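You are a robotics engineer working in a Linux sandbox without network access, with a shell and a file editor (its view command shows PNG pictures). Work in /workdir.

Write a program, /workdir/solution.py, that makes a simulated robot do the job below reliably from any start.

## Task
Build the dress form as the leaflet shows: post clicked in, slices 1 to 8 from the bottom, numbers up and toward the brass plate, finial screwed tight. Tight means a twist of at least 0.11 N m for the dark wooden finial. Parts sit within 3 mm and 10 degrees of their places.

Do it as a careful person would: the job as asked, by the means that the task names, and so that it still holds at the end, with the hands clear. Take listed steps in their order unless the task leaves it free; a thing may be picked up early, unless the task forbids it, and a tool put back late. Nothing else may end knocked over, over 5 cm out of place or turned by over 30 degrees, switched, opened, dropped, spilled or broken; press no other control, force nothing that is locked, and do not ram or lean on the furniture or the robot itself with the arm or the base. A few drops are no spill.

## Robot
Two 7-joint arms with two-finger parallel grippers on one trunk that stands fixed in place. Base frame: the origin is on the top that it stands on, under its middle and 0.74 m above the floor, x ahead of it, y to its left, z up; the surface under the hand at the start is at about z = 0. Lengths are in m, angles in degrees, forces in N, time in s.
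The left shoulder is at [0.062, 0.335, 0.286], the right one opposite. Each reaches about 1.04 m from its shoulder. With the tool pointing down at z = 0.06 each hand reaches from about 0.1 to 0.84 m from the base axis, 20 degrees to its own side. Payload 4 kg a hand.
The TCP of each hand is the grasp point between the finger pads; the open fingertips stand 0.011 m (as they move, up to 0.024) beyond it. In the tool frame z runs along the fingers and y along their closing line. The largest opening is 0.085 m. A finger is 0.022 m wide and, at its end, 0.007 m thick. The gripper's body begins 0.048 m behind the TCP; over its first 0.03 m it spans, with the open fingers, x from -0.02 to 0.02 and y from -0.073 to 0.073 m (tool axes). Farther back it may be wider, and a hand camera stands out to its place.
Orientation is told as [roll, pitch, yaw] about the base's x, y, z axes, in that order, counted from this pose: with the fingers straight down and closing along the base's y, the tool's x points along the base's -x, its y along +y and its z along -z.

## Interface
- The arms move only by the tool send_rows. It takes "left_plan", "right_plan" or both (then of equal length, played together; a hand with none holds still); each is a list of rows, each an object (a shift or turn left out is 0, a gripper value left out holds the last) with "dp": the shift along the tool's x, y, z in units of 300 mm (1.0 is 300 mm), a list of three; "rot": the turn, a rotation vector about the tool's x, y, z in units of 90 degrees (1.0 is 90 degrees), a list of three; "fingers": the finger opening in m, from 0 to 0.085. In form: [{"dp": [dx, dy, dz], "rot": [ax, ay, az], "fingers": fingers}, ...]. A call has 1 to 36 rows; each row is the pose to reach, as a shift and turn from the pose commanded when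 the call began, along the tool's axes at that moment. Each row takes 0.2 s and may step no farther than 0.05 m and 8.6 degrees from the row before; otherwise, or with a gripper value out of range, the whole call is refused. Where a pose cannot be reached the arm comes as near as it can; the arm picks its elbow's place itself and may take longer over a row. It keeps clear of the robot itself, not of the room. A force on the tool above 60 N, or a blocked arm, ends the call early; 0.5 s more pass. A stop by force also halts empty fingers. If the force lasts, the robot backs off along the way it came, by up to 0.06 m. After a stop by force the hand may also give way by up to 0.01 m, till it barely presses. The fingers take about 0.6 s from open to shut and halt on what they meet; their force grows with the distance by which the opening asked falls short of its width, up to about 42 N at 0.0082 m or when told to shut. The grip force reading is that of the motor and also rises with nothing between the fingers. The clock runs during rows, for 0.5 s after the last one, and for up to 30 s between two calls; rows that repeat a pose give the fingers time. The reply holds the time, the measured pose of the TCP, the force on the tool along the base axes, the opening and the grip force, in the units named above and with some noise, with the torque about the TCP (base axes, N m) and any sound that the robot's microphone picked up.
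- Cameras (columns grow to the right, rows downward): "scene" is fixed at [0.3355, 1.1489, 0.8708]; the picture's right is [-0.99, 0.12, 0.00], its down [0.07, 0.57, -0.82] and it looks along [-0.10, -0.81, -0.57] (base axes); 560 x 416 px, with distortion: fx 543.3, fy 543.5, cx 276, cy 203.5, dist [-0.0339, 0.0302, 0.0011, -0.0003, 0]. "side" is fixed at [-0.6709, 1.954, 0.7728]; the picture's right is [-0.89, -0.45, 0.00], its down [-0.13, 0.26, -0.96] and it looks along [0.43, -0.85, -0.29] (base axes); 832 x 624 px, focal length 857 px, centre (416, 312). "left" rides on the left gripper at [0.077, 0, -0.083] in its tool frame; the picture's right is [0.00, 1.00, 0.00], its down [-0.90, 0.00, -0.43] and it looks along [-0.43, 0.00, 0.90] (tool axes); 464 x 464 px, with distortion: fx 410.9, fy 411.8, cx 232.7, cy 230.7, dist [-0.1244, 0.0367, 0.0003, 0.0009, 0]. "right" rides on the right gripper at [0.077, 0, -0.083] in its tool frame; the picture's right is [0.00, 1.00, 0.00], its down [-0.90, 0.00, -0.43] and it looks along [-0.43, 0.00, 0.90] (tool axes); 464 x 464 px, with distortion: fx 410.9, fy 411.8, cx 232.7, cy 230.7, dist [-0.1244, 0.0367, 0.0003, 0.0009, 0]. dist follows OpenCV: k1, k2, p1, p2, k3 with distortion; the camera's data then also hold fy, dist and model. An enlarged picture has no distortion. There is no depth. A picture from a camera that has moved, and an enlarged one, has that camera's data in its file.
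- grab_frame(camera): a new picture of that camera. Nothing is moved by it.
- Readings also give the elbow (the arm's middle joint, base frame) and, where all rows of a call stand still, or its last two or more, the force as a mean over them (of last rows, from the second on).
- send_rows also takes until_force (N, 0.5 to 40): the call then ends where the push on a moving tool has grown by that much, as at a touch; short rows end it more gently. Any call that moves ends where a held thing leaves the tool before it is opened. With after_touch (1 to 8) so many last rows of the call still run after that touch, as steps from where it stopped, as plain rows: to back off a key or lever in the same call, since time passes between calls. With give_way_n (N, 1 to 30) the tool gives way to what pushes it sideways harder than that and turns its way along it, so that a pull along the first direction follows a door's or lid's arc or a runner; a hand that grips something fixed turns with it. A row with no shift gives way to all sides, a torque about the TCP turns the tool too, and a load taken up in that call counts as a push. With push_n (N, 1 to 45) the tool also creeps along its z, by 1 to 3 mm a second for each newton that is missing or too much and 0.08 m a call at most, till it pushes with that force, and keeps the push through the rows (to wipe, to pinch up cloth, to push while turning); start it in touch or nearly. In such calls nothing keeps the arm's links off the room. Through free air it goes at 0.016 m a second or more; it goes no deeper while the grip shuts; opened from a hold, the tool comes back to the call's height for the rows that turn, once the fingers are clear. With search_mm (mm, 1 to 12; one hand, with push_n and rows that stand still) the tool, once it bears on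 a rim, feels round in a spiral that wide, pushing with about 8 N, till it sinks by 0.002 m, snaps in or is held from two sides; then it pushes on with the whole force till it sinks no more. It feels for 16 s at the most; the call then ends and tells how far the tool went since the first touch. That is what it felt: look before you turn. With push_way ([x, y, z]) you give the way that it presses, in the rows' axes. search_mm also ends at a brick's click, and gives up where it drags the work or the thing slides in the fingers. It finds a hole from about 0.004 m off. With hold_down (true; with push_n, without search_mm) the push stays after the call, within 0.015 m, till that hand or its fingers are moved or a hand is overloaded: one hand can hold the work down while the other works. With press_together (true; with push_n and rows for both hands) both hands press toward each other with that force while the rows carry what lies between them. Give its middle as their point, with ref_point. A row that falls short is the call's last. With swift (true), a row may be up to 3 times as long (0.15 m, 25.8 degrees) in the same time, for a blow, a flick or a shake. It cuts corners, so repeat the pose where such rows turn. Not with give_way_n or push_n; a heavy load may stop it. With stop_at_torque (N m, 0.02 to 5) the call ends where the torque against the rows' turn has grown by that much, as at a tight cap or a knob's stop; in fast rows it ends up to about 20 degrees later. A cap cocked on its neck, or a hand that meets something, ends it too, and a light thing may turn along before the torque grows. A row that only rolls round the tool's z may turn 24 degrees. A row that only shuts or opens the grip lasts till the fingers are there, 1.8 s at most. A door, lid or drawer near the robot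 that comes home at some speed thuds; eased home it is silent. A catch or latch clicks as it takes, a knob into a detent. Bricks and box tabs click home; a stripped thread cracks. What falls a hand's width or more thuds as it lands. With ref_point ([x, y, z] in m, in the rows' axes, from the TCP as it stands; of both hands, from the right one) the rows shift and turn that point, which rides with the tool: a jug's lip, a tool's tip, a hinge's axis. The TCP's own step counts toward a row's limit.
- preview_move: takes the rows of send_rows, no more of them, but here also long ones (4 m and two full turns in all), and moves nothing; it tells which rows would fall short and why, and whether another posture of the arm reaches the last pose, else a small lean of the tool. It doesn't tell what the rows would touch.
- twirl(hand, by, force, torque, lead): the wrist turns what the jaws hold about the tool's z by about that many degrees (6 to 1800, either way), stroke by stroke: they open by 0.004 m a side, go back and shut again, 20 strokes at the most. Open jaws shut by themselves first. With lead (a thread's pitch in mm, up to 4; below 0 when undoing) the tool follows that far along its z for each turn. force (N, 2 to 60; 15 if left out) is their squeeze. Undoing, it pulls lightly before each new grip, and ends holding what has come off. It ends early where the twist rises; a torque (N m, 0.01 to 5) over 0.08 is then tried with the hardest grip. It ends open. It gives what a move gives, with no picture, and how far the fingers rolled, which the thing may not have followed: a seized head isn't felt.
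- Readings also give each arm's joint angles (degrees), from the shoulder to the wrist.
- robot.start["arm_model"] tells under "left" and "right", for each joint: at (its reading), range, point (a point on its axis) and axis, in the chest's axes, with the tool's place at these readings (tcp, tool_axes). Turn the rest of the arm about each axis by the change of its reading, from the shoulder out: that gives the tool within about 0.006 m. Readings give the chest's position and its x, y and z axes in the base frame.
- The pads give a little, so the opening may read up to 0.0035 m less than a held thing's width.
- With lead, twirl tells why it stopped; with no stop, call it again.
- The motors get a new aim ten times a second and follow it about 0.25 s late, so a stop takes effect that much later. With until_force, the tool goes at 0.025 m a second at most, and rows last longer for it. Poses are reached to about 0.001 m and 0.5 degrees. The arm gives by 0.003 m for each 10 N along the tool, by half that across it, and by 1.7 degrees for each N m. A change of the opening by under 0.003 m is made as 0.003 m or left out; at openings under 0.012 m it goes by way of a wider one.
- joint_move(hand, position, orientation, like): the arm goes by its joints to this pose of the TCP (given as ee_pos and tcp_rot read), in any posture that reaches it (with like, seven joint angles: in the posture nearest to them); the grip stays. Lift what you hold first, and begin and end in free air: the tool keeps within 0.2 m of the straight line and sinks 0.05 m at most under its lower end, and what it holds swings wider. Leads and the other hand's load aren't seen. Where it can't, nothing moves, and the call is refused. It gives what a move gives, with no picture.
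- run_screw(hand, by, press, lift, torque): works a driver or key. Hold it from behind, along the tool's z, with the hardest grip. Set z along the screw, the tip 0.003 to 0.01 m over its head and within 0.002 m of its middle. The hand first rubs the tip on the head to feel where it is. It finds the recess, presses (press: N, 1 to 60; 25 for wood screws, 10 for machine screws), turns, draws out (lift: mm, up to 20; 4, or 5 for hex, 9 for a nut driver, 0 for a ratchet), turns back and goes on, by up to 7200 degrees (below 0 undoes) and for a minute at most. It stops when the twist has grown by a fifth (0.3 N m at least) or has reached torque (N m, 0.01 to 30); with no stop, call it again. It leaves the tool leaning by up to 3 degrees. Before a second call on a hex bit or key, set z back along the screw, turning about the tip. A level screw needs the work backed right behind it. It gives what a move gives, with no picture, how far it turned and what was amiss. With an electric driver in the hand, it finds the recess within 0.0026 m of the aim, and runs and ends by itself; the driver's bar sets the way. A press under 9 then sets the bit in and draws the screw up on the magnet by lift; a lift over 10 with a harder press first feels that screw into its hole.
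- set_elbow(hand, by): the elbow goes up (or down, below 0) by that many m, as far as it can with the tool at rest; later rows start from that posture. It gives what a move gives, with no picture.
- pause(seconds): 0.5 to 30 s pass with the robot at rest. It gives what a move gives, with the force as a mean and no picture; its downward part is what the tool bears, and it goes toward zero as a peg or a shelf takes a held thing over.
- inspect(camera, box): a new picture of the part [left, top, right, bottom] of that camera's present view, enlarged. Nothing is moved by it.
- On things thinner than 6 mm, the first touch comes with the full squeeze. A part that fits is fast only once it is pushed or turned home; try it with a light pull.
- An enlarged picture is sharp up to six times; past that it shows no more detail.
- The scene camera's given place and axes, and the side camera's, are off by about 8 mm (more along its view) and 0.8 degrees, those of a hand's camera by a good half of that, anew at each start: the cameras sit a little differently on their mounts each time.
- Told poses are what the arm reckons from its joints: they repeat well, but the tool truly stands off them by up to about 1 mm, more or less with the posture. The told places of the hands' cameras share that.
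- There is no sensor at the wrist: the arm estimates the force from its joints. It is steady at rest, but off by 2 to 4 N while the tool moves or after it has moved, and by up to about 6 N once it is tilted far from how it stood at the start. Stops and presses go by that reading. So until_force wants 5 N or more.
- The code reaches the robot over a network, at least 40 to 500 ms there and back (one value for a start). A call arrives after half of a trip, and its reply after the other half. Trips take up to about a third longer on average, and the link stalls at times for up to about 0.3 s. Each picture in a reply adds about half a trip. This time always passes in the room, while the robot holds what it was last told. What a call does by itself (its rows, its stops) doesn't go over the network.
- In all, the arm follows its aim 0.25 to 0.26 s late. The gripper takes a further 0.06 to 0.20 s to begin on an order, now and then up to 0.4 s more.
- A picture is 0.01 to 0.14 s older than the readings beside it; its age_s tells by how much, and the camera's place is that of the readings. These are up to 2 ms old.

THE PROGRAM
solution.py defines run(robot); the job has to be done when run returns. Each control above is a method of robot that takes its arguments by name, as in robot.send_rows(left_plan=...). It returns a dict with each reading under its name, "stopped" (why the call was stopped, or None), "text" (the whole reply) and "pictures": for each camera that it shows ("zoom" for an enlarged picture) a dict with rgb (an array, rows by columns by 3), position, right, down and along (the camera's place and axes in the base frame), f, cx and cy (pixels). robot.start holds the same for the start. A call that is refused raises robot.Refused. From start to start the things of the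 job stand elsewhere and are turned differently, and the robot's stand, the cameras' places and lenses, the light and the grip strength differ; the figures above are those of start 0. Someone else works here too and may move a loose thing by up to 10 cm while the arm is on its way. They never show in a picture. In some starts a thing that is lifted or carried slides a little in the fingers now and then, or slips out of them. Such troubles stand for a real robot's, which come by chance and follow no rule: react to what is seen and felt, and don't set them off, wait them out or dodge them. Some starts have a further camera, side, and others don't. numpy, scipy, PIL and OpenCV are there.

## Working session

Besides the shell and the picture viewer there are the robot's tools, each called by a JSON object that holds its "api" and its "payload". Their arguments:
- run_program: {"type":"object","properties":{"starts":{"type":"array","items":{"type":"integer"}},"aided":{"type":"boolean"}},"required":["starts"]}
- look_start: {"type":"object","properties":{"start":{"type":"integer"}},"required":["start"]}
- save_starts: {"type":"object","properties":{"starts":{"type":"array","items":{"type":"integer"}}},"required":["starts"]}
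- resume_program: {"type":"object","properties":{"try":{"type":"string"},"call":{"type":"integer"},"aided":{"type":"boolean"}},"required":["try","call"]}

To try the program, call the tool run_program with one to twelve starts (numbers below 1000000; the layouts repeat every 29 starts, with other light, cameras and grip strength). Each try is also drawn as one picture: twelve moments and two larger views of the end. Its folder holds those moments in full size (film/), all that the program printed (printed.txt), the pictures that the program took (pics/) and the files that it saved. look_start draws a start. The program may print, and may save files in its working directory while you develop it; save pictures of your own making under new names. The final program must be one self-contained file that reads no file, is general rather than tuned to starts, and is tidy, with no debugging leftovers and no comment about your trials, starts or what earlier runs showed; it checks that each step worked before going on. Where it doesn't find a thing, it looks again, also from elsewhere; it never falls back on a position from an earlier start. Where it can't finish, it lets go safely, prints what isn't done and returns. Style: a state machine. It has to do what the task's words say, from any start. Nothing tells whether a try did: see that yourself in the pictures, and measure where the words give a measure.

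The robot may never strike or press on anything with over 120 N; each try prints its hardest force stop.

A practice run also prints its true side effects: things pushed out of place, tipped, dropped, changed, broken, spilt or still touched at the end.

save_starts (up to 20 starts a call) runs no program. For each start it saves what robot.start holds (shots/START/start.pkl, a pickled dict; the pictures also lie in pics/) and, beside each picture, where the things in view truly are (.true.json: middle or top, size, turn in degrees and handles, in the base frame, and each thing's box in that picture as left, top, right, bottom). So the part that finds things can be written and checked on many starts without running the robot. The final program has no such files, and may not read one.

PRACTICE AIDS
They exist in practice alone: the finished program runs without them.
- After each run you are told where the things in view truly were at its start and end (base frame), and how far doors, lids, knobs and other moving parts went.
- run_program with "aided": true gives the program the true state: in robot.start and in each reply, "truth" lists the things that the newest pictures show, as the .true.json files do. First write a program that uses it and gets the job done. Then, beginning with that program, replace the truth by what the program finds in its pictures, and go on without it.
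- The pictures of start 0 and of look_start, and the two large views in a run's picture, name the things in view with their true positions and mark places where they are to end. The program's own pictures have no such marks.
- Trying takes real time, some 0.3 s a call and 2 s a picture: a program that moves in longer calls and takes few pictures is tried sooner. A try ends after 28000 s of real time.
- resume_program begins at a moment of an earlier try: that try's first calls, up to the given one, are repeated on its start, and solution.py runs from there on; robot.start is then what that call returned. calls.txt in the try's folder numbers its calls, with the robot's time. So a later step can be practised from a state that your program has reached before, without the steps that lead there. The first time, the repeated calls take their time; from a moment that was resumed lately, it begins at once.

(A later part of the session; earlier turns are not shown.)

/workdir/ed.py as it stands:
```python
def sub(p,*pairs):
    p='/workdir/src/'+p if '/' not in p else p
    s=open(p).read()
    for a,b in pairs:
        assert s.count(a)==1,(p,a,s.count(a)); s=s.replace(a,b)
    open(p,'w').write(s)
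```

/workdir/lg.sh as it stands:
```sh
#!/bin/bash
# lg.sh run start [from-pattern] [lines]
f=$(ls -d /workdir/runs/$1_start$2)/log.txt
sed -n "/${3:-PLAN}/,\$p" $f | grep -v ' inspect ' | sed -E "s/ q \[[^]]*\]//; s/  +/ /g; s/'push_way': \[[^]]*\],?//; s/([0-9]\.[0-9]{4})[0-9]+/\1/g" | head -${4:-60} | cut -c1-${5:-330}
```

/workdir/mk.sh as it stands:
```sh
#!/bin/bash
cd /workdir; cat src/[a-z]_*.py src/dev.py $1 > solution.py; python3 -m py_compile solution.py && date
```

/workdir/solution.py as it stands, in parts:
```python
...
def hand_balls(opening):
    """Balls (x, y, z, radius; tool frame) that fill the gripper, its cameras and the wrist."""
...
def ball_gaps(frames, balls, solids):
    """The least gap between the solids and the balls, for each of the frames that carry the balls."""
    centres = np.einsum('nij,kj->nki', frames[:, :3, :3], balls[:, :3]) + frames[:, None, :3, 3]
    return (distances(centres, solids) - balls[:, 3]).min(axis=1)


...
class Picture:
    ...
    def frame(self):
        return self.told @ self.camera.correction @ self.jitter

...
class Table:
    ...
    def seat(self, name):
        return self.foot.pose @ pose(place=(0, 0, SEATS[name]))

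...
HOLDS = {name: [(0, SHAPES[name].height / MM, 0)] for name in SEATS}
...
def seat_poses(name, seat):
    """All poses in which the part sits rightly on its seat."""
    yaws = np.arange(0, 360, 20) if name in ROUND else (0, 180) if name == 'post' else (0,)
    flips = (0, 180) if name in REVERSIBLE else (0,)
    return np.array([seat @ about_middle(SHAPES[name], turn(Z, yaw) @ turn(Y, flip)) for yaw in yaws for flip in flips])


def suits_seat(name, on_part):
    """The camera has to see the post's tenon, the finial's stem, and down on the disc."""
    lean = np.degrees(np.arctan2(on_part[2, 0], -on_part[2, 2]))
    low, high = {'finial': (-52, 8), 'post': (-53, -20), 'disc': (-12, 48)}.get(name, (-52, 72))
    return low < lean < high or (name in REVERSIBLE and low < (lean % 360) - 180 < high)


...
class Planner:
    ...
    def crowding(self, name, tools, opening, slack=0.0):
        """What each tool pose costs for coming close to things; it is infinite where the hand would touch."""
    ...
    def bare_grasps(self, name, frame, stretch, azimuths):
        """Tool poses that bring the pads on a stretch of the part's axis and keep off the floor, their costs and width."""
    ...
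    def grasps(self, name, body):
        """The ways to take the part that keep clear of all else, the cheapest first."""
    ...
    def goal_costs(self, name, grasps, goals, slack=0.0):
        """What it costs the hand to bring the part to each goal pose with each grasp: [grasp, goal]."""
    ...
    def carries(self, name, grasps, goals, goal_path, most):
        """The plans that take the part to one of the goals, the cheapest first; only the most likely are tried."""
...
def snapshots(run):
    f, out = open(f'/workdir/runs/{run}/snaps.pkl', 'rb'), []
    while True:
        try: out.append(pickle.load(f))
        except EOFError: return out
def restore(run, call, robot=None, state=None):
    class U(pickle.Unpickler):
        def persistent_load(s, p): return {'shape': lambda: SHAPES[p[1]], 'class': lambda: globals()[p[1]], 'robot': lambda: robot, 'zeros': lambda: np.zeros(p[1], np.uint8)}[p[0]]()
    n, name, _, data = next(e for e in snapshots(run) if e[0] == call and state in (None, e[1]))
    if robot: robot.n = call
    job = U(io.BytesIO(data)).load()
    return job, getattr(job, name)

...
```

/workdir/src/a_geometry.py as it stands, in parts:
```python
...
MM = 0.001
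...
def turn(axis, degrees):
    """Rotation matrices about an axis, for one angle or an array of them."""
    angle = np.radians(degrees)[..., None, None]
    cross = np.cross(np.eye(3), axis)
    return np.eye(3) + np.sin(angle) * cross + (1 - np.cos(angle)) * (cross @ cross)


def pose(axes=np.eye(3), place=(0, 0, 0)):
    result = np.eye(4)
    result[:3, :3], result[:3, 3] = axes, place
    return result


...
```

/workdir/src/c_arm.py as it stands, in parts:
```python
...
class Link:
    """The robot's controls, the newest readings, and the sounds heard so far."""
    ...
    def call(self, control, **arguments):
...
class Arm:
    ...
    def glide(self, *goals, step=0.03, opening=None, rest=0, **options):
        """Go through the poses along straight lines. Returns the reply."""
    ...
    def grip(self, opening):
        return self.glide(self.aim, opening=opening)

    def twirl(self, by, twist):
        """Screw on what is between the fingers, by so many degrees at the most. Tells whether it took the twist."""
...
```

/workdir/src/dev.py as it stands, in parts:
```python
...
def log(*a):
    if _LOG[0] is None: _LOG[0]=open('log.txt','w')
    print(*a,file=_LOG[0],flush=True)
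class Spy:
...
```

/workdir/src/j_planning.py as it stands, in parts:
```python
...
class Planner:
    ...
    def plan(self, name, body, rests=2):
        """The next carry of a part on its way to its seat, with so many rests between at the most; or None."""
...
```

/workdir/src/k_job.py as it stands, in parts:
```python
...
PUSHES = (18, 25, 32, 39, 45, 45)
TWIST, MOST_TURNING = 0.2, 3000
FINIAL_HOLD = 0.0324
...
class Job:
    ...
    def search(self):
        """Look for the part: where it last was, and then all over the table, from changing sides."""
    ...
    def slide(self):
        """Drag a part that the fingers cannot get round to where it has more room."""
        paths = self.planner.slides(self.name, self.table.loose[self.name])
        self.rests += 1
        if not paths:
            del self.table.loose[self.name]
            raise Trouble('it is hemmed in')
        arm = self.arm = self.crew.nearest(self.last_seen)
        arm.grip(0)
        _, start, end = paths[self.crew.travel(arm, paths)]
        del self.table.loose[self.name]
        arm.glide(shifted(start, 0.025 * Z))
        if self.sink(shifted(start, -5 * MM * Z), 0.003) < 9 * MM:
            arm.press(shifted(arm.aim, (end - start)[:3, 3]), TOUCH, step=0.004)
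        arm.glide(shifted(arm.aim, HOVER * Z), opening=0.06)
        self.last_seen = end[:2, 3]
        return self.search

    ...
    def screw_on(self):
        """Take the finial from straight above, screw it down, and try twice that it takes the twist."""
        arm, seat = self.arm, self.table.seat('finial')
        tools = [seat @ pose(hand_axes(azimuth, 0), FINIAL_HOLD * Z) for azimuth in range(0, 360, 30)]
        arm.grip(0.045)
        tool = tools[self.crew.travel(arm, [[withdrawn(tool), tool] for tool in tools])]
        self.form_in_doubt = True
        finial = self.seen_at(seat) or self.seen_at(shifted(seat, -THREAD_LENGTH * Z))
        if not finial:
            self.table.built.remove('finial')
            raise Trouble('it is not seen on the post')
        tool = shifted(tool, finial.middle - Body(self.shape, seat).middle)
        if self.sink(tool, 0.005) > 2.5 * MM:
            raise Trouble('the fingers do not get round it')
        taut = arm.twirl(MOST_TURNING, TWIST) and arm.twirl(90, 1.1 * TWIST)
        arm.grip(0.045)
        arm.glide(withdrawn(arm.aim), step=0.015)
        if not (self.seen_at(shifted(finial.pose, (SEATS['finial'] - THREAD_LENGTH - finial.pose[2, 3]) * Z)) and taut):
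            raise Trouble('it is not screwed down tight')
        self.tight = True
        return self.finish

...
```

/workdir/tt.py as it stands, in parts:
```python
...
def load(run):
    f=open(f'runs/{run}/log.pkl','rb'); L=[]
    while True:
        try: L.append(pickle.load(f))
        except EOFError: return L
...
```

```bash
cd /workdir && ./lg.sh 021 156 'STATE' 90 250 | grep -v "joint "
```

```text
STATE choose slice 1 193
STATE slide slice 1 193
 194 send_ l 432.9 [0.5407, 0.3751, 0.3582] [11.9, -0.2, -117.3] F [-0.6, -0.9, -0.7] w 0.0 31.6 
 196 send_ l 436.6 [0.5391, 0.2231, 0.0654] [0.1, -19.9, -90.1] F [1.1, 0.6, -0.7] w 0.0 31.5 
 197 send_ l 439.6 [0.5397, 0.2237, 0.0445] [0.1, -19.8, -90.1] F [0.8, -0.5, -3.8] w 0.0 31.3 {'until_force': 7.0} ["stopped in row 11 (left hand): the force on the tool changed by as much as was asked; the commanded pose now lies on the row's line,
 198 send_ l 441.0 [0.539, 0.2237, 0.1143] [0.0, -19.8, -90.1] F [1.2, -0.1, -1.9] w 0.0603 0.1 
STATE search slice 1 198
STATE choose slice 1 205
STATE slide slice 1 205
 206 send_ l 452.7 [0.6163, 0.4165, 0.3588] [4.7, -2.1, -119.2] F [1.9, 2.0, -1.8] w 0.0 30.6 
 208 send_ l 456.7 [0.5427, 0.2222, 0.0645] [0.2, -20.1, -120.0] F [-0.3, 0.3, 2.0] w 0.0 30.5 
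 209 send_ l 459.7 [0.5428, 0.2222, 0.0446] [0.1, -20.0, -120.0] F [1.3, 0.0, 1.2] w 0.0 31.0 {'until_force': 7.0} ["stopped in row 11 (left hand): the force on the tool changed by as much as was asked; the commanded pose now lies on the row's line, 
 210 send_ l 461.1 [0.5424, 0.222, 0.1151] [0.3, -19.9, -119.9] F [0.3, 1.9, -0.8] w 0.0597 0.0 
STATE search slice 1 210
STATE choose slice 1 219
STATE slide slice 1 219
 220 send_ l 475.6 [0.4471, 0.074, 0.3591] [0.0, -2.4, 120.0] F [1.7, 1.3, 0.8] w 0.0 29.1 
 223 send_ l 481.5 [0.5385, 0.215, 0.0661] [0.1, -0.2, 179.8] F [0.6, 0.1, -0.7] w 0.0 30.0 
 224 send_ l 484.6 [0.5389, 0.2151, 0.0424] [0.1, -0.1, 179.8] F [1.1, 1.1, 0.3] w 0.0 29.7 {'until_force': 7.0} ["stopped in row 10 (left hand): the force on the tool changed by as much as was asked; the commanded pose now lies on the row's line, as
 225 send_ l 488.1 [0.5654, 0.2587, 0.0422] [0.1, 0.1, 179.8] F [-0.4, 0.8, 5.9] w 0.0 31.1 {'push_n': 7.0, } 
 226 send_ l 490.0 [0.5636, 0.2586, 0.1081] [0.1, 0.1, 179.8] F [1.4, 1.5, -1.3] w 0.06 0.2 
STATE search slice 1 226
STATE choose slice 1 232
PLAN slice 1 left lean 0 cost 169 rest [0.521 0.452 0. ] [ 0. 1. 19.0167] 0.074
STATE approach slice 1 232
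 233 send_ l 501.8 [0.488, 0.4071, 0.3553] [21.2, 6.3, -114.2] F [2.2, -1.3, -1.4] w 0.0739 0.2 
look 0.77 [-0.4181 0.7209 0. ] [0. 0. 0.8575] tilt 0
STATE take slice 1 235
 236 send_ l 506.3 [0.5649, 0.2592, 0.0592] [-0.1, 0.0, -143.3] F [1.6, 0.3, -0.6] w 0.0739 0.0 
 237 send_ l 508.8 [0.5646, 0.259, 0.019] [-0.1, 0.0, -143.3] F [2.3, 1.8, 1.7] w 0.0739 0.1 {'until_force': 7.0} 
 238 send_ l 510.7 [0.5649, 0.2588, 0.0203] [0.0, 0.1, -143.4] F [3.7, 1.2, 4.2] w 0.0577 39.6 
 239 send_ l 512.9 [0.564, 0.2593, 0.0897] [0.1, 0.1, -143.3] F [2.5, -0.1, -1.9] w 0.0577 39.3 
STATE put_down slice 1 239
in hand 0.85 [ 0.3941 -0.0775 0.2889] [ 0.159 -0.2403 -1.0478]
 242 send_ l 523.2 [0.5196, 0.4522, 0.0311] [-0.1, 0.1, 90.3] F [0.8, 1.4, 0.6] w 0.0577 40.2 
 243 send_ l 525.5 [0.5203, 0.4526, 0.0202] [-0.1, 0.0, 90.1] F [0.4, 0.3, 3.3] w 0.0577 40.3 {'until_force': 7.0} 
 244 send_ l 526.7 [0.5203, 0.4526, 0.019] [0.0, 0.0, 89.8] F [1.5, 0.9, 0.6] w 0.0676 0.0 
 245 send_ l 528.3 [0.52, 0.4519, 0.0892] [-0.1, 0.0, 89.8] F [1.1, 0.5, 1.3] w 0.0676 0.1 
put down 0.81 [0.5207 0.4524 0.0103] 0.1310
STATE choose slice 1 246
PLAN slice 1 left lean -40 cost 60 rest None [-2.9033 1. 21.9892] 0.074
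STATE approach slice 1 246
 247 send_ l 530.4 [0.5198, 0.4519, 0.0888] [-0.1, 0.0, 89.8] F [1.1, 0.5, 1.4] w 0.0748 0.1 
look 0.8 [0.0466 0.2095 0. ] [0. 0. 0.0872] tilt 0
STATE take slice 1 249
 250 send_ l 536.4 [0.5205, 0.4362, 0.0598] [0.0, -40.0, 88.6] F [1.3, 1.5, 0.8] w 0.0748 0.1 
 251 send_ l 539.0 [0.5202, 0.4501, 0.0217] [0.1, -40.0, 88.5] F [3.0, 1.4, 2.6] w 0.0748 0.0 {'until_force': 7.0} 
 252 send_ l 540.9 [0.5208, 0.4498, 0.0227] [-0.2, -40.0, 89.1] F [2.4, 0.2, 5.8] w 0.0577 40.3 
 253 send_ l 543.0 [0.5208, 0.4502, 0.092] [-0.1, -39.9, 89.1] F [1.9, 3.1, 2.3] w 0.0577 39.9 
in hand 0.87 [ 1.1197 -0.1276 -1.216 ] [-0.0112 -0.0578 0.2215]
STATE carry slice 1 254
in hand 0.88 [0.1144 0.437 0.3293] [0.0824 0.2449 0.182 ]
top 0.72 [ 0.2378 -0.8421 0. ] -0.6
STATE thread slice 1 259
 260 send_ l 555.0 [0.3098, -0.0348, 0.2887] [-0.3, -40.0, 177.6] F [0.1, 2.2, -0.8] w 0.0577 39.6 
in hand 0.87 [ 0.1882 -0.1342 0.8889] [ 0.0139 -0.1003 0.0035]
 262 send_ l 557.0 [0.3105, -0.0353, 0.272] [-0.3, -40.0, 177.6] F [0.4, 2.5, -1.2] w 0.0577 39.8 
 263 send_ l 562.2 [0.3111, -0.0355, 0.2396] [-0.3, -40.0, 177.6] F [1.9, 2.6, 0.6] w 0.0577 40.1 {'until_force': 7.0} 
 264 send_ l 569.1 [0.3112, -0.0354, 0.0908] [-0.2, -40.0, 177.6] F [3.3, 2.5, 2.3] w 0.0577 40.5 {'until_force': 7.0} 
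STATE leave slice 1 264
 265 send_ l 570.4 [0.3102, -0.0357, 0.0894] [-0.2, -40.0, 177.6] F [0.8, 2.5, 1.0] w 0.0679 0.0 
 266 send_ l 572.2 [0.3555, -0.0379, 0.1436] [-0.2, -39.9, 177.6] F [-0.6, 3.1, 2.8] w 0.0679 0.1 
SEATED slice 1 0.85 [0.9538 0.1892 0.0486] [ 0.1564 0.0829 -0.3386]
STATE <lambda> slice 1 267
```

```bash
cd /workdir && python3 - <<'E'
from ed import sub
sub('k_job.py',("0.003) < 9 * MM:","0.003) < 15 * MM:"))
E
cat > x_twirl.py <<'E'

class Bare(Arm):
    def __init__(s, link, name):
        s.link, s.name = link, name; s.aim = s.tool
def run(robot):
    link = Link(Spy(robot)); arm = Bare(link, 'right')
    def truth(tag):
        t = link.call('inspect', camera='scene', box=[0,0,560,416])['truth']
        r = link.call('pause', seconds=0.6)
        print(tag, r['right_tcp_rot'][2], r['right_torque'], r['right_force'], [(e['name'][-6:], e['yaw']) for e in t if 'finial' == e['name'][-6:] or 'foot' in e['name']])
    truth('start')
    for torque in (0.12, 0.15):
        r = link.call('twirl', hand='right', by=720, force=20, torque=torque, lead=1.0); arm.aim = arm.tool
        truth((torque, r['fingers rolled'], r['stopped']))
    arm.grip(0); truth('shut')
    for i in range(10):
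        arm.glide(arm.aim @ pose(turn(Z, 1)), rest=2); truth(i)
    arm.grip(0.045); truth('open')
E
./mk.sh x_twirl.py
```

```text
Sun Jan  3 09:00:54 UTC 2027
```

{"api": "resume_program", "payload": {"try": "019_start160", "call": 442, "aided": true}}

```text
start 160: the program ran to its end; ended at 870 s after 44 calls; force stops 0; side effects: form finial on the floor; picture: runs/022_start160/film.png
truly, at the start (base frame, m): dress form foot middle [0.34, -0.127, 0.014], turned 73.0 degrees; long dark sleeve middle [0.515, 0.183, 0.015], turned -90.0 degrees; dress form slice middle [0.232, -0.411, 0.017], turned 139.0 degrees; dress form slice middle [0.356, 0.164, 0.017], turned 91.0 degrees; dress form slice middle [0.235, 0.061, 0.017], turned 88.0 degrees; dress form slice middle [0.361, -0.292, 0.017], turned -100.0 degrees; dress form slice middle [0.261, 0.162, 0.017], turned -95.0 degrees; dress form slice middle [0.365, -0.401, 0.017], turned 128.0 degrees; dress form slice middle [0.357, 0.039, 0.017], turned -85.0 degrees; dress form slice middle [0.268, -0.271, 0.017], turned 104.0 degrees; short pale neck middle [0.494, -0.241, 0.015], turned 46.0 degrees; brass neck disc middle [0.382, -0.496, 0.009], turned -85.0 degrees; flat metal post middle [0.458, 0.106, 0.015], turned 178.0 degrees; dark wooden finial middle [0.424, -0.247, 0.022], turned -107.0 degrees; dress form leaflet middle [0.624, -0.118, 0.133], turned -89.0 degrees; finial board middle [0.358, -0.355, 0.009], turned -90.0 degrees
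truly, at the end (base frame, m): dress form foot middle [0.34, -0.127, 0.014], turned 73.0 degrees; long dark sleeve middle [0.339, -0.126, 0.05], turned 129.0 degrees; dress form slice middle [0.338, -0.127, 0.077], turned 73.0 degrees; dress form slice middle [0.339, -0.126, 0.095], turned 75.0 degrees; dress form slice middle [0.339, -0.126, 0.113], turned 74.0 degrees; dress form slice middle [0.342, -0.127, 0.131], turned 74.0 degrees; dress form slice middle [0.344, -0.127, 0.149], turned 73.0 degrees; dress form slice middle [0.343, -0.127, 0.167], turned 73.0 degrees; dress form slice middle [0.487, -0.323, 0.017], turned 114.0 degrees; dress form slice middle [0.34, -0.126, 0.185], turned 74.0 degrees; short pale neck middle [0.367, -0.395, 0.017], turned -21.0 degrees; brass neck disc middle [0.34, -0.127, 0.232], turned -4.0 degrees; flat metal post middle [0.34, -0.127, 0.128], turned 73.0 degrees; dark wooden finial middle [0.139, 0.096, -0.726], turned 144.0 degrees; dress form leaflet middle [0.624, -0.118, 0.133], turned -89.0 degrees; finial board middle [0.357, -0.355, 0.009], turned -90.0 degrees
start -46.0 [-0.1, 0.16, 0.13] [2.1, 0.4, -1.2] [('m foot', 73.0), ('finial', 144.0)]
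(0.12, 0.0, 'the jaws are shut, and hold nothing') -46.0 [-0.1, 0.17, 0.13] [2.1, 0.4, -1.1] [('m foot', 73.0), ('finial', 144.0)]
(0.15, 0.0, 'the jaws are shut, and hold nothing') -46.0 [-0.1, 0.16, 0.11] [2.1, 0.3, -1.0] [('m foot', 73.0), ('finial', 144.0)]
shut -46.0 [-0.12, 0.16, 0.13] [2.2, 0.4, -1.0] [('m foot', 73.0), ('finial', 144.0)]
0 -47.0 [-0.12, 0.13, 0.13] [1.9, 0.4, -1.0] [('m foot', 73.0), ('finial', 144.0)]
1 -48.0 [-0.06, 0.07, 0.1] [1.7, 0.2, -0.4] [('m foot', 73.0), ('finial', 144.0)]
2 -49.0 [-0.15, 0.02, 0.1] [1.3, 0.7, -0.5] [('m foot', 73.0), ('finial', 144.0)]
3 -50.0 [-0.12, 0.01, 0.06] [1.2, 0.2, -0.2] [('m foot', 73.0), ('finial', 144.0)]
4 -51.0 [-0.14, -0.09, 0.06] [0.6, 0.4, 0.5] [('m foot', 73.0), ('finial', 144.0)]
5 -52.0 [-0.19, -0.05, 0.04] [1.0, 0.7, 0.5] [('m foot', 73.0), ('finial', 144.0)]
6 -53.0 [-0.13, -0.02, 0.04] [1.1, 0.5, 0.7] [('m foot', 73.0), ('finial', 144.0)]
7 -54.0 [-0.15, -0.2, 0.04] [0.0, 0.5, 0.6] [('m foot', 73.0), ('finial', 144.0)]
8 -55.0 [-0.13, -0.19, 0.01] [-0.2, 0.4, 1.3] [('m foot', 73.0), ('finial', 144.0)]
9 -56.0 [-0.18, -0.17, 0.03] [-0.1, 1.0, 1.0] [('m foot', 73.0), ('finial', 144.0)]
open -56.0 [-0.19, -0.14, 0.01] [0.0, 1.0, 0.9] [('m foot', 73.0), ('finial', 144.0)]
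```

```bash
cd /workdir && for f in $(grep -l "'torque': 0.08" runs/*/log.txt); do echo $f; sed -E "s/ q \[[^]]*\]//; s/  +/ /g" $f | grep twirl | cut -c1-330; python3 - $f <<'E'
import pickle,sys
f=open(sys.argv[1].replace('log.txt','log.pkl'),'rb')
while True:
    try: n,k,r=pickle.load(f)
    except EOFError: break
    if n=='inspect' and 'truth' in r: print([(e['name'][-6:], e['yaw']) for e in r['truth']])
    if n=='twirl': print(k['torque'], r['left_torque'], r['left_tcp_rot'],end=' ')
E
done
```

```text
runs/016_start19/log.txt
 1 twirl l 958.0 [0.2646, -0.1232, 0.2722] [-0.7, -0.9, 23.4] F [0.0, -0.7, 1.6] w 0.0403 0.1 {'by': 120, 'force': 20, 'torque': 0.08, 'lead': 1.0} ['fingers rolled: 40.0', 'strokes: 2', 'stopped: the twist at the wrist rose to the torque asked for']
 4 twirl l 973.7 [0.2641, -0.123, 0.272] [-1.0, -1.0, 22.5] F [-1.2, -0.2, 2.9] w 0.0392 0.2 {'by': 120, 'force': 20, 'torque': 0.12, 'lead': 1.0} ['fingers rolled: 27.0', 'strokes: 2', 'stopped: the twist at the wrist rose to the torque asked for']
 7 twirl l 987.9 [0.2643, -0.1228, 0.2721] [-0.9, -1.5, -5.0] F [0.1, 0.7, 0.8] w 0.0392 0.1 {'by': 120, 'force': 20, 'torque': 0.16, 'lead': 1.0} ['fingers rolled: 17.0', 'strokes: 2', 'stopped: the twist at the wrist rose to the torque asked for']
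 10 twirl l 1001.5 [0.2642, -0.1224, 0.2722] [-0.7, -1.5, -25.4] F [-0.4, 0.7, 1.0] w 0.0392 0.0 {'by': 120, 'force': 20, 'torque': 0.2, 'lead': 1.0} ['fingers rolled: 17.0', 'strokes: 2', 'stopped: the twist at the wrist rose to the torque asked for']
 13 twirl l 1014.5 [0.2644, -0.1223, 0.2724] [-0.5, -1.7, -40.5] F [0.6, 0.2, 0.9] w 0.0392 0.1 {'by': 120, 'force': 20, 'torque': 0.25, 'lead': 1.0} ['fingers rolled: 2.0', 'strokes: 2', 'stopped: the twist at the wrist rose to the torque asked for']
 16 twirl l 1027.4 [0.2644, -0.1223, 0.2724] [-0.4, -1.7, -51.7] F [1.1, -0.8, 0.9] w 0.0392 0.1 {'by': 120, 'force': 20, 'torque': 0.3, 'lead': 1.0} ['fingers rolled: 2.0', 'strokes: 2', 'stopped: the twist at the wrist rose to the torque asked for']
 19 twirl l 1054.8 [0.2616, -0.1255, 0.2725] [-0.5, -1.7, -53.2] F [1.2, -0.2, 1.6] w 0.0395 0.1 {'by': 120, 'force': 20, 'torque': 0.4, 'lead': 1.0} ['fingers rolled: 120.0', 'strokes: 3']
0.08 [0.15, 0.12, -0.01] [-0.7, -0.9, 23.4] [('m foot', -91.0), ('sleeve', -174.0), (' slice', -91.0), (' slice', -91.0), (' slice', -91.0), (' slice', -91.0), (' slice', -90.0), (' slice', -90.0), (' slice', -91.0), (' slice', -91.0), ('e neck', -81.0), ('k disc', 85.0), ('l post', 89.0), ('finial', -29.0), (' board', -89.0), (' board', -90.0)]
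0.12 [0.02, -0.13, -0.03] [-1.0, -1.0, 22.5] [('m foot', -91.0), ('sleeve', -174.0), (' slice', -91.0), (' slice', -91.0), (' slice', -92.0), (' slice', -92.0), (' slice', -90.0), (' slice', -90.0), (' slice', -91.0), (' slice', -92.0), ('e neck', -83.0), ('k disc', 83.0), ('l post', 89.0), ('finial', -67.0), (' board', -89.0), (' board', -90.0)]
0.16 [-0.01, -0.02, 0.03] [-0.9, -1.5, -5.0] [('m foot', -91.0), ('sleeve', -175.0), (' slice', -92.0), (' slice', -91.0), (' slice', -92.0), (' slice', -92.0), (' slice', -90.0), (' slice', -90.0), (' slice', -91.0), (' slice', -92.0), ('e neck', -84.0), ('k disc', 78.0), ('l post', 89.0), ('finial', -92.0), (' board', -89.0), (' board', -90.0)]
0.2 [-0.05, -0.24, -0.05] [-0.7, -1.5, -25.4] [('m foot', -91.0), ('sleeve', -175.0), (' slice', -92.0), (' slice', -91.0), (' slice', -92.0), (' slice', -92.0), (' slice', -90.0), (' slice', -90.0), (' slice', -91.0), (' slice', -93.0), ('e neck', -85.0), ('k disc', 77.0), ('l post', 89.0), ('finial', -113.0), (' board', -89.0), (' board', -90.0)]
0.25 [0.1, 0.09, 0.02] [-0.5, -1.7, -40.5] [('m foot', -91.0), ('sleeve', -175.0), (' slice', -92.0), (' slice', -91.0), (' slice', -92.0), (' slice', -92.0), (' slice', -90.0), (' slice', -90.0), (' slice', -92.0), (' slice', -93.0), ('e neck', -86.0), ('k disc', 76.0), ('l post', 88.0), ('finial', -129.0), (' board', -89.0), (' board', -90.0)]
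0.3 [0.09, 0.17, -0.04] [-0.4, -1.7, -51.7] [('m foot', -91.0), ('sleeve', -175.0), (' slice', -92.0), (' slice', -91.0), (' slice', -92.0), (' slice', -92.0), (' slice', -90.0), (' slice', -90.0), (' slice', -92.0), (' slice', -93.0), ('e neck', -86.0), ('k disc', 75.0), ('l post', 88.0), ('finial', -142.0), (' board', -89.0), (' board', -90.0)]
0.4 [0.15, 0.11, 0.14] [-0.5, -1.7, -53.2] [('m foot', -163.0), ('sleeve', 114.0), (' slice', -163.0), (' slice', -163.0), (' slice', -163.0), (' slice', -163.0), (' slice', -161.0), (' slice', -162.0), (' slice', -163.0), (' slice', -165.0), ('e neck', -160.0), ('k disc', -1.0), ('l post', 17.0), ('finial', 122.0), (' board', -89.0), (' board', -90.0)]
[('m foot', -163.0), ('sleeve', 114.0), (' slice', -163.0), (' slice', -163.0), (' slice', -163.0), (' slice', -163.0), (' slice', -161.0), (' slice', -162.0), (' slice', -163.0), (' slice', -165.0), ('e neck', -160.0), ('k disc', -1.0), ('l post', 17.0), ('finial', 122.0), (' board', -89.0), (' board', -90.0)]
```

```bash
cd /workdir && python3 - <<'E'
from ed import sub
sub('k_job.py',("TWIST, MOST_TURNING = 0.2, 3000","TWIST, FIRM_TWIST, MOST_TURNING = 0.15, 0.2, 3000"),
("arm.twirl(90, 1.1 * TWIST)","(arm.twirl(30, FIRM_TWIST) or arm.twirl(30, TWIST))"))
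E
cat > t32.py <<'E'
import glob,re,sys
for d in sorted(sum((glob.glob(f'/workdir/runs/{r}_start*') for r in sys.argv[1:]),[])):
    L=open(d+'/log.txt').read().split('\n'); plan=''; st=''; last=[]
    for l in L:
        if l.startswith('PLAN'): plan=l; last=[]
        if l.startswith('STATE'): st=l
        if l.startswith('look'): tilt=l.split()[-1]
        m=re.search(r' w (\S+) (\S+) q',l)
        if m and float(m[2])>5: last.append((m[1],m[2]))
        if 'left the tool' in l or (l.startswith('TROUBLE') and 'slipped' in l and not left): print(d[-12:],re.sub(r'rest.*\[','[',plan[5:])[:70],'|',st[6:],'tilt',tilt,last[:1],last[-1:],re.findall(r'in row \d+',l))
        if not l.startswith('STATE'): left='left the tool' in l
E
python3 t32.py 017 018 019; ./lg.sh 019 163 'PLAN slice 7' 100 230 | grep -v "joint " | head -90
```

```text
017_start121 post left lean -85 cost 210 [ 19.0096   0.     146.345 ] 0.03 | take post 183 tilt 90 [('0.008', '51.2')] [('0.0', '41.2')] ['in row 6']
017_start133 slice 7 right lean -25 cost 46 [-6.4192 -3.1    22.7659] 0.0704 | take slice 7 366 tilt 0 [('0.0508', '42.0')] [('0.0508', '42.0')] ['in row 6']
017_start142 finial right lean -50 cost 112 [-19.694   -0.      27.1336] 0.044 | carry finial 412 tilt 95 [('0.0276', '43.3')] [('0.0276', '43.2')] []
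018_start149 slice 7 right lean -40 cost 25 [ 3.3817 -3.     22.5594] 0.07 | carry slice 7 290 tilt 0 [('0.052', '37.6')] [('0.0515', '36.7')] []
018_start149 disc right lean 25 cost 14 [ 5.7388  0.     19.0487] 0.048 | take disc 404 tilt 17 [('0.0304', '30.0')] [('0.0304', '30.0')] ['in row 6']
018_start151 slice 8 right lean -40 cost 25 [-4.4329  0.     23.8122] 0.06 | take slice 8 284 tilt 0 [('0.0428', '43.7')] [('0.0428', '43.7')] ['in row 6']
018_start151 slice 8 right lean 40 cost 41 [-4.4329  0.     23.8122] 0.06 | take slice 8 300 tilt 0 [('0.0428', '43.5')] [('0.0428', '43.5')] ['in row 4']
018_start153 slice 5 left lean -35 cost 135 [ 3.4669 -4.     16.9   ] 0.07200000000 | carry slice 5 248 tilt 9 [('0.0551', '34.3')] [('0.0551', '34.5')] []
018_start153 finial left lean 70 cost 180 [17.7595  0.     28.8639] 0.044 | take finial 455 tilt 94 [('0.0276', '43.2')] [('0.0276', '43.2')] ['in row 6']
019_start154 slice 8 right lean -50 cost 95 [ 9.6687  0.     22.8794] 0.06 | take slice 8 288 tilt 11 [('0.042', '47.5')] [('0.042', '47.5')] ['in row 4']
019_start156 slice 1 left lean -40 cost 60 [-2.9033  1.     21.9892] 0.074 | carry slice 1 179 tilt 0 [('0.0577', '40.0')] [('0.0577', '39.9')] []
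019_start157 slice 3 left lean 0 cost 157 [ 0.      1.     20.1134] 0.068 | take slice 3 190 tilt 0 [('0.0508', '37.0')] [('0.0508', '37.0')] ['in row 6']
019_start159 slice 2 right lean -40 cost 71 [-2.9033  1.     21.9892] 0.074 | carry slice 2 189 tilt 0 [('0.0571', '47.0')] [('0.0571', '46.4')] []
019_start159 neck right lean -5 cost 25 [-0.7756 -0.     24.2746] 0.044 | carry neck 368 tilt 0 [('0.0279', '46.0')] [('0.0279', '46.6')] []
019_start160 slice 7 right lean -25 cost 78 [-4.3365 -3.     22.6989] 0.07 | take slice 7 292 tilt 0 [('0.052', '41.5')] [('0.052', '41.5')] []
019_start161 finial left lean -40 cost 6 [-9.92    0.     29.0248] 0.044 | carry finial 423 tilt 96 [('0.0275', '45.2')] [('0.0275', '44.6')] []
019_start163 slice 7 right lean -40 cost 25 [-3.3817 -3.     22.5594] 0.07 | thread slice 7 310 tilt 0 [('0.0524', '48.4')] [('0.0497', '40.4')] ['in row 4']
019_start163 slice 8 right lean -45 cost 29 [-6.147   0.     23.7355] 0.06 | take slice 8 326 tilt 7 [('0.042', '48.9')] [('0.042', '48.9')] ['in row 4']
019_start163 slice 8 right lean -45 cost 161 [-6.1174  0.     22.9247] 0.06 | take slice 8 340 tilt 7 [('0.0424', '48.9')] [('0.0424', '48.9')] ['in row 4']
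PLAN slice 7 right lean -40 cost 25 rest None [-3.3817 -3. 22.5594] 0.07
STATE approach slice 7 295
 296 send_ r 612.8 [0.2972, -0.2683, 0.2399] [0.0, -29.9, 106.2] F [-1.3, -1.4, -0.7] w 0.0699 0.1 
look 0.76 [-0.5107 0.0442 0. ] [0. 0. 0.6753] tilt 0
STATE take slice 7 301
 302 send_ r 626.9 [0.3574, -0.0503, 0.0688] [0.0, -40.0, -85.8] F [-0.6, 2.3, -1.7] w 0.0699 0.0 
 303 send_ r 629.4 [0.3576, -0.0638, 0.0305] [0.0, -40.0, -85.8] F [-0.4, 2.3, -1.6] w 0.0699 0.0 {'until_force': 7.0} 
 304 send_ r 630.7 [0.3579, -0.0631, 0.0332] [-0.3, -40.0, -85.6] F [-0.4, 2.7, 3.3] w 0.0524 48.4 
 305 send_ r 632.8 [0.3583, -0.0633, 0.1011] [0.0, -39.8, -85.8] F [0.0, 2.1, -1.5] w 0.0497 40.5 
in hand 0.65 [-0.3146 0.1031 -4.9377] [ 0.4719 6.2721 -0.2695]
STATE carry slice 7 306
in hand 0.52 [7.633 0.1429 3.4417] [ 5.5846 -5.2571 5.2805]
top 0.73 [-0.413 1.3687 0. ] -0.5
STATE thread slice 7 310
 311 send_ r 640.8 [0.29, -0.2306, 0.2924] [-8.4, -40.8, -74.0] F [-1.1, 1.1, -2.6] w 0.0497 40.3 
in hand 0.73 [-4.2895 -2.5734 5.8473] [ 1.762 -0.7715 1.2118]
 313 send_ r 643.1 [0.2906, -0.2237, 0.2758] [-10.7, -40.2, -73.5] F [-1.2, 2.1, -1.0] w 0.0497 40.4 
 314 send_ r 648.3 [0.2914, -0.2233, 0.2473] [-10.8, -40.2, -73.4] F [-1.8, 2.1, -1.5] w 0.0497 40.4 {'until_force': 7.0} ["stopped in row 22 (right hand): the force on the tool changed by as much as was asked; the commanded pose 
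blocked at [ 0.29 -0.2274 0.22 ] [0. 0. 0.]
 315 send_ r 649.6 [0.2905, -0.2236, 0.2796] [-10.2, -39.8, -73.9] F [-0.7, 1.3, -0.4] w 0.04 0.1 ['stopped in row 4 (right hand): the held thing left the tool; the commanded pose is now the measured one']
TROUBLE slice 7 it slipped out of the fingers
STATE recover slice 7 315
 316 send_ r 650.7 [0.2905, -0.2237, 0.2797] [-10.3, -39.9, -73.9] F [-0.7, 1.3, -0.4] w 0.0628 0.1 
STATE choose slice 7 316
STATE check_form slice 7 316
form at [ 0.2907 -0.2299 -0. ] -75.3282 0.6805
STATE tick_off slice 7 321
STATE choose slice 7 321
PLAN slice 8 right lean -45 cost 29 rest None [-6.147 0. 23.7355] 0.06
STATE approach slice 8 321
 322 send_ r 661.3 [0.0612, -0.1875, 0.3783] [42.4, 26.4, -100.6] F [-0.6, 0.2, -2.2] w 0.0595 0.0 
look 0.82 [ 0.6033 -1.0969 -0.2936] [ 0.0071 0.4778 -0.3759] tilt 7
STATE take slice 8 326
 327 send_ r 670.7 [0.2301, -0.433, 0.0671] [-2.6, -38.4, 167.7] F [-2.0, 0.4, -0.2] w 0.0595 0.1 
 328 send_ r 673.0 [0.2179, -0.4283, 0.0301] [-2.6, -38.4, 167.7] F [-1.4, -0.8, -0.4] w 0.0595 0.0 {'until_force': 7.0} 
 329 send_ r 674.4 [0.2177, -0.4285, 0.0326] [-2.6, -38.5, 167.7] F [-1.9, -0.9, 6.2] w 0.042 48.9 
 330 send_ r 675.7 [0.2184, -0.428, 0.0646] [-2.9, -37.9, 167.9] F [-0.9, 0.2, -0.3] w 0.0272 0.1 ['stopped in row 4 (right hand): the held thing left the tool; the commanded pose is now the measured one']
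TROUBLE slice 8 it slipped out of the fingers
STATE recover slice 8 330
 331 send_ r 676.8 [0.2184, -0.428, 0.0644] [-2.9, -38.0, 167.9] F [-0.7, 0.0, -0.3] w 0.052 0.1 
STATE choose slice 8 331
STATE search slice 8 331
STATE choose slice 8 337
PLAN slice 8 right lean -45 cost 161 rest None [-6.1174 0. 22.9247] 0.06
STATE approach slice 8 337
 338 send_ r 687.8 [0.3435, -0.3503, 0.3584] [1.1, -2.3, -150.0] F [-1.5, -1.0, -1.5] w 0.0601 0.0 
look 0.8 [ 0.6548 -0.5834 -0.2303] [0.1393 0.881 0.0159] tilt 7
STATE take slice 8 340
 341 send_ r 691.9 [0.2316, -0.4308, 0.0676] [-1.6, -38.0, 171.6] F [0.1, -0.3, 0.3] w 0.0601 0.1 
 342 send_ r 694.2 [0.219, -0.4277, 0.0296] [-1.6, -37.9, 171.6] F [-1.4, -0.5, 0.4] w 0.0601 0.1 {'until_force': 7.0} 
 343 send_ r 695.5 [0.2182, -0.4276, 0.0315] [-1.6, -38.1, 171.6] F [-2.0, -1.0, 5.8] w 0.0424 48.9 
 344 send_ r 696.9 [0.2185, -0.4271, 0.0692] [-1.6, -37.9, 171.6] F [-0.8, 0.0, -0.6] w 0.03 0.0 ['stopped in row 4 (right hand): the held thing left the tool; the commanded pose is now the measured one']
TROUBLE slice 8 it slipped out of the fingers
STATE recover slice 8 344
 345 send_ r 698.2 [0.2188, -0.4272, 0.0694] [-1.6, -37.8, 171.6] F [-0.9, 0.0, -1.0] w 0.0528 0.1 
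STATE choose slice 8 345
STATE search slice 8 345
STATE choose slice 8 353
PLAN slice 8 right lean 25 cost 264 rest None [-4.1514 0. 23.1773] 0.06
STATE approach slice 8 353
 354 send_ r 715.6 [0.1039, -0.5522, 0.348] [-24.6, 10.3, 112.3] F [-1.4, 1.3, -2.2] w 0.0601 0.0 
look 0.73 [ 0.1103 -1.4052 0.2307] [-0.5763 -0.222 -0.7098] tilt 9
STATE take slice 8 356
 357 send_ r 723.7 [0.2279, -0.4295, 0.0704] [1.5, 15.8, -9.6] F [-0.1, -0.5, -0.3] w 0.0601 0.1 
 358 send_ r 726.0 [0.2227, -0.4282, 0.0307] [1.4, 15.8, -9.6] F [-0.3, -1.0, 0.3] w 0.0601 0.1 {'until_force': 7.0} 
 359 send_ r 727.4 [0.2228, -0.4279, 0.0329] [1.4, 15.8, -9.6] F [-0.4, 0.7, 7.8] w 0.0416 48.5 
 360 send_ r 729.3 [0.2234, -0.4284, 0.1011] [1.5, 15.8, -9.7] F [-0.3, 0.2, -1.0] w 0.0412 48.3 
in hand 0.83 [ 1.0916 -0.3208 1.4205] [-1.2923 0.5633 -0.0697]
STATE carry slice 8 361
in hand 0.78 [ 0.6929 -0.1085 0.1393] [-0.0488 -0.1393 -0.2521]
top 0.69 [-0.2727 -0.111 0. ] 0.7
STATE thread slice 8 368
 369 send_ r 753.5 [0.2875, -0.2243, 0.2902] [-1.5, 25.3, 105.0] F [-0.7, 2.8, -1.7] w 0.0412 48.1 
in hand 0.74 [-1.0252 -0.0218 -0.3771] [-0.2081 -0.2901 0.1287]
 371 send_ r 756.2 [0.2883, -0.2252, 0.2727] [-1.9, 25.3, 104.9] F [-0.8, 3.0, -2.2] w 0.0412 48.4 
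 372 send_ r 761.3 [0.288, -0.2245, 0.2399] [-1.9, 25.3, 104.9] F [-0.2, 1.1, -1.2] w 0.0412 48.3 {'until_force': 7.0} 
 373 send_ r 763.4 [0.288, -0.2248, 0.2198] [-1.9, 25.2, 104.9] F [-0.2, 0.6, -1.2] w 0.0412 48.8 {'until_force': 7.0} ["stopped in row 5 (right hand): the force on the tool changed by as much as was asked; the commanded pose now 
STATE leave slice 8 373
```

```bash
cd /workdir && cat > t33.py <<'E'
import glob,re,sys
rows=[]
for d in sorted(sum((glob.glob(f'/workdir/runs/{r}_start*') for r in sys.argv[1:]),[])):
    L=open(d+'/log.txt').read().split('\n')
    for i,l in enumerate(L):
        if l.startswith('PLAN'): plan=l
        if l.startswith('look'): tilt=l.split()[-1]
        if l.startswith(('STATE take slice 7','STATE take slice 8')):
            seq=[]
            for m in L[i+1:i+40]:
                if m.startswith(('STATE leave','STATE choose','TROUBLE')): break
                w=re.search(r'F \[\S+ \S+ (\S+)\] w (\S+) (\S+) q',m)
                if w and (float(w[3])>5 or seq): seq.append((float(w[2]),float(w[3]),float(w[1])))
            if seq: rows.append((l[11:18],seq[0][1],d[-3:],plan.split()[5],'tilt',tilt,'Fz',seq[0][2],'w',[round(s[0]*1000,1) for s in (seq[0],seq[1],seq[-1])],round(seq[-1][1])))
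for r in sorted(rows): print(*r)
E
python3 t33.py 017 018 019
```

```text
slice 7 37.6 149 -40 tilt 0 Fz 6.3 w [52.0, 51.5, 40.3] 0
slice 7 37.6 155 -25 tilt 0 Fz 5.9 w [51.2, 50.0, 50.0] 32
slice 7 37.8 149 40 tilt 0 Fz 4.5 w [51.5, 51.5, 51.5] 36
slice 7 38.1 148 -40 tilt 0 Fz 2.5 w [52.8, 51.6, 51.6] 36
slice 7 38.1 149 135 tilt 180 Fz 3.1 w [53.1, 53.1, 63.7] 0
slice 7 38.3 116 -25 tilt 0 Fz 5.1 w [50.7, 50.7, 50.7] 38
slice 7 38.9 162 -25 tilt 0 Fz 5.5 w [51.2, 50.8, 50.8] 38
slice 7 40.3 146 -25 tilt 0 Fz 4.3 w [51.3, 50.8, 50.8] 38
slice 7 40.8 150 25 tilt 0 Fz 3.7 w [52.0, 49.9, 49.7] 33
slice 7 41.5 160 -25 tilt 0 Fz 2.3 w [52.0, 40.0, 40.0] 0
slice 7 41.7 127 -25 tilt 0 Fz 6.1 w [50.8, 50.4, 50.0] 38
slice 7 41.8 160 25 tilt 0 Fz 5.7 w [52.0, 52.0, 50.8] 38
slice 7 42.0 133 -25 tilt 0 Fz 4.7 w [50.8, 40.5, 40.5] 0
slice 7 43.6 142 -30 tilt 0 Fz 4.4 w [51.5, 50.8, 50.8] 40
slice 7 43.8 153 -30 tilt 0 Fz 4.2 w [52.0, 50.7, 50.7] 39
slice 7 44.1 151 -40 tilt 0 Fz 3.5 w [52.4, 50.8, 50.8] 38
slice 7 44.8 133 -30 tilt 0 Fz 3.9 w [51.5, 50.5, 50.5] 39
slice 7 45.4 161 -35 tilt 0 Fz 8.0 w [52.0, 50.4, 49.9] 38
slice 7 45.6 144 -30 tilt 0 Fz 2.7 w [51.5, 50.6, 50.6] 41
slice 7 45.8 159 -25 tilt 0 Fz 3.2 w [51.3, 49.0, 49.0] 46
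slice 7 46.3 154 -40 tilt 0 Fz 5.5 w [52.0, 50.4, 50.4] 40
slice 7 46.5 158 -35 tilt 0 Fz 5.4 w [52.2, 50.4, 50.4] 40
slice 7 46.6 152 -30 tilt 0 Fz 4.2 w [51.7, 50.9, 50.9] 42
slice 7 48.0 147 -30 tilt 0 Fz 7.0 w [51.4, 49.2, 49.2] 47
slice 7 48.4 163 -40 tilt 0 Fz 3.3 w [52.4, 49.7, 40.0] 0
slice 8 37.6 148 -5 tilt 7 Fz -0.1 w [42.4, 42.4, 42.4] 38
slice 8 37.7 149 -40 tilt 0 Fz 2.2 w [42.9, 42.9, 42.9] 38
slice 8 38.5 155 5 tilt 10 Fz 2.2 w [42.4, 42.4, 42.4] 39
slice 8 40.3 146 -20 tilt 13 Fz 1.5 w [41.3, 41.3, 38.9] 41
slice 8 41.0 150 0 tilt 0 Fz 2.7 w [42.9, 42.9, 42.9] 41
slice 8 41.1 153 0 tilt 16 Fz 4.0 w [41.1, 41.1, 41.1] 41
slice 8 41.3 116 0 tilt 10 Fz 5.3 w [42.4, 42.4, 42.4] 41
slice 8 41.5 160 0 tilt 0 Fz 6.6 w [42.8, 42.8, 42.8] 42
slice 8 42.8 162 0 tilt 0 Fz 3.4 w [42.9, 42.9, 42.2] 44
slice 8 43.5 151 40 tilt 0 Fz 0.7 w [42.8, 30.0, 30.0] 0
slice 8 43.7 151 -40 tilt 0 Fz 1.5 w [42.8, 28.8, 28.8] 0
slice 8 43.8 151 25 tilt 0 Fz 2.4 w [42.0, 42.0, 42.0] 44
slice 8 44.0 127 0 tilt 0 Fz 6.0 w [42.8, 42.8, 42.4] 44
slice 8 44.1 142 0 tilt 3 Fz 5.7 w [39.6, 39.6, 39.1] 43
slice 8 44.7 154 70 tilt 11 Fz 3.9 w [41.2, 40.0, 40.0] 40
slice 8 45.7 133 0 tilt 0 Fz 5.3 w [42.5, 42.5, 42.5] 46
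slice 8 46.0 144 0 tilt 0 Fz 3.5 w [42.2, 42.2, 42.2] 45
slice 8 46.0 161 0 tilt 0 Fz 4.4 w [41.9, 41.9, 41.9] 45
slice 8 46.6 158 0 tilt 10 Fz 3.5 w [42.0, 42.0, 42.0] 47
slice 8 46.6 159 0 tilt 0 Fz 3.6 w [42.2, 42.2, 41.5] 47
slice 8 47.4 152 0 tilt 0 Fz 2.6 w [42.2, 42.2, 42.2] 47
slice 8 47.5 154 -50 tilt 11 Fz 4.9 w [42.0, 30.0, 30.0] 0
slice 8 48.5 163 25 tilt 9 Fz 7.8 w [41.6, 41.2, 41.2] 49
slice 8 48.8 147 -5 tilt 0 Fz 2.4 w [42.2, 42.2, 42.2] 49
slice 8 48.9 163 -45 tilt 7 Fz 5.8 w [42.4, 30.0, 30.0] 0
slice 8 48.9 163 -45 tilt 7 Fz 6.2 w [42.0, 27.2, 27.2] 0
```

```bash
cd /workdir && export OMP_NUM_THREADS=1 OPENBLAS_NUM_THREADS=1 && ./mk.sh && cat > t34.py <<'E'
import sys; sys.path.insert(0,'/workdir')
import os; os.chdir('/tmp')
from solution import *
for run in ('019_start163','019_start158'):
  for name in ('slice 7','slice 8'):
    call=next(e[0] for e in snapshots(run) if e[1]=='approach' and e[2]==name)
    job,st=restore(run,call,state='approach'); t=job.table; P=job.planner
    gs=P.grasps(name,t.loose[name]); goals=seat_poses(name,t.seat(name))
    lean=lambda g: round(np.degrees(np.arctan2(g.on_part[2,0],-g.on_part[2,2])))
    best={}
    gc=P.goal_costs(name,gs,goals)[:,0]
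    for g,c in zip(gs,gc):
        if abs(lean(g))<=50 and lean(g)%10==0 and g.cost+c<best.get(lean(g),(1e9,))[0]: best[lean(g)]=(round(g.cost+c),round(g.cost))
    print(run,name,sorted(best.items()))
    plans=P.carries(name,[g for g in gs if suits_seat(name,g.on_part)],goals,P.seat_path,150); b={}
    for p in plans: b.setdefault(lean(p.grasp),round(p.cost))
    print('   ',sorted(b.items()))
E
python3 t34.py
```

```text
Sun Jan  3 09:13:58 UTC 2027
019_start163 slice 7 [(-50, (33, 33)), (-40, (25, 25)), (-30, (32, 32)), (-20, (68, 46)), (-10, (91, 76)), (0, (103, 76)), (10, (91, 76)), (20, (68, 46)), (30, (32, 32)), (40, (25, 25)), (50, (33, 33))]
    [(-50, 41), (-45, 33), (-40, 25), (-35, 29), (-30, 34), (-25, 52), (-20, 80), (-15, 91), (-10, 107), (-5, 120), (0, 103), (5, 101), (10, 99), (15, 87), (20, 76), (25, 51), (30, 42), (35, 37), (40, 33), (45, 51), (50, 59), (55, 78), (60, 124), (65, 182)]
019_start163 slice 8 [(-50, (38, 38)), (-40, (33, 33)), (-30, (35, 35)), (-20, (37, 37)), (-10, (29, 29)), (0, (17, 17)), (10, (29, 29)), (20, (37, 37)), (30, (35, 35)), (40, (33, 33)), (50, (34, 34))]
    [(-50, 47), (-45, 29), (-40, 44), (-35, 63), (-30, 81), (-25, 114), (25, 112), (30, 92), (35, 74), (40, 54), (45, 54), (55, 77), (60, 88), (65, 110), (70, 139)]
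019_start158 slice 7 [(-50, (113, 113)), (-40, (25, 25)), (-30, (32, 32)), (-20, (68, 46)), (-10, (91, 76)), (0, (103, 76)), (10, (91, 76)), (20, (68, 46)), (30, (32, 32)), (40, (25, 25)), (50, (33, 33))]
    [(-45, 198), (-40, 61), (-35, 29), (-30, 32), (-25, 43), (-20, 68), (-15, 79), (-10, 91), (-5, 101), (0, 103), (5, 101), (10, 91), (15, 79), (20, 68), (25, 43), (30, 56), (35, 71), (40, 113), (45, 215)]
019_start158 slice 8 [(-40, (27, 27)), (-30, (30, 30)), (-20, (34, 34)), (-10, (32, 32)), (0, (20, 20)), (10, (32, 32)), (20, (34, 34)), (30, (30, 30)), (40, (27, 27)), (50, (30, 30))]
    [(-25, 73), (-20, 40), (-15, 37), (-10, 32), (-5, 27), (0, 20), (5, 27), (10, 32), (15, 48), (20, 98)]
```

```bash
cd /workdir && export OMP_NUM_THREADS=1 OPENBLAS_NUM_THREADS=1 && cat > t34.py <<'E'
import sys; sys.path.insert(0,'/workdir')
import os; os.chdir('/tmp')
from solution import *
run,name='019_start158','slice 7'
call=next(e[0] for e in snapshots(run) if e[1]=='approach' and e[2]==name)
job,st=restore(run,call,state='approach'); t=job.table; P=job.planner; b=t.loose[name]
tools,cost,w=P.bare_grasps(name,b.pose,HOLDS[name][0],(0,180))
k=tools[:,2,2]<-.999
print(b.pose[:3,3],[(p.frame[:3,3]-b.pose[:3,3])@b.pose[:3,:3] for p in t.pegs])
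print(cost[k]); print(P.crowding(name,tools[k],w)); print(P.crowding(name,tools[k],w+.016)); print(ball_gaps(tools[k],hand_balls(w+.004),b.solids))
print([(n,ball_gaps(tools[k][6:7],hand_balls(w+.016),x.solids)) for n,x in t.loose.items()])
E
python3 t34.py
```

```text
[0.3732 0.1261 0.008 ] [array([0.0013, 0.3878, 0.0005])]
[45.6667 45.6667 57.3333 57.3333 75.6667 75.6667 19.     19.     30.6667 30.6667 49.     49.     19.     19.     30.6667 30.6667 49.     49.    ]
[0. 0. 0. 0. 0. 0. 0. 0. 0. 0. 0. 0. 0. 0. 0. 0. 0. 0.]
[0. 0. 0. 0. 0. 0. 0. 0. 0. 0. 0. 0. 0. 0. 0. 0. 0. 0.]
[0.002 0.002 0.002 0.002 0.002 0.002 0.002 0.002 0.002 0.002 0.002 0.002 0.002 0.002 0.002 0.002 0.002 0.002]
[('slice 8', array([0.11])), ('disc', array([0.11])), ('neck', array([0.11])), ('finial', array([0.11])), ('slice 7', array([0.008])), ('holder', array([0.0726]))]
```

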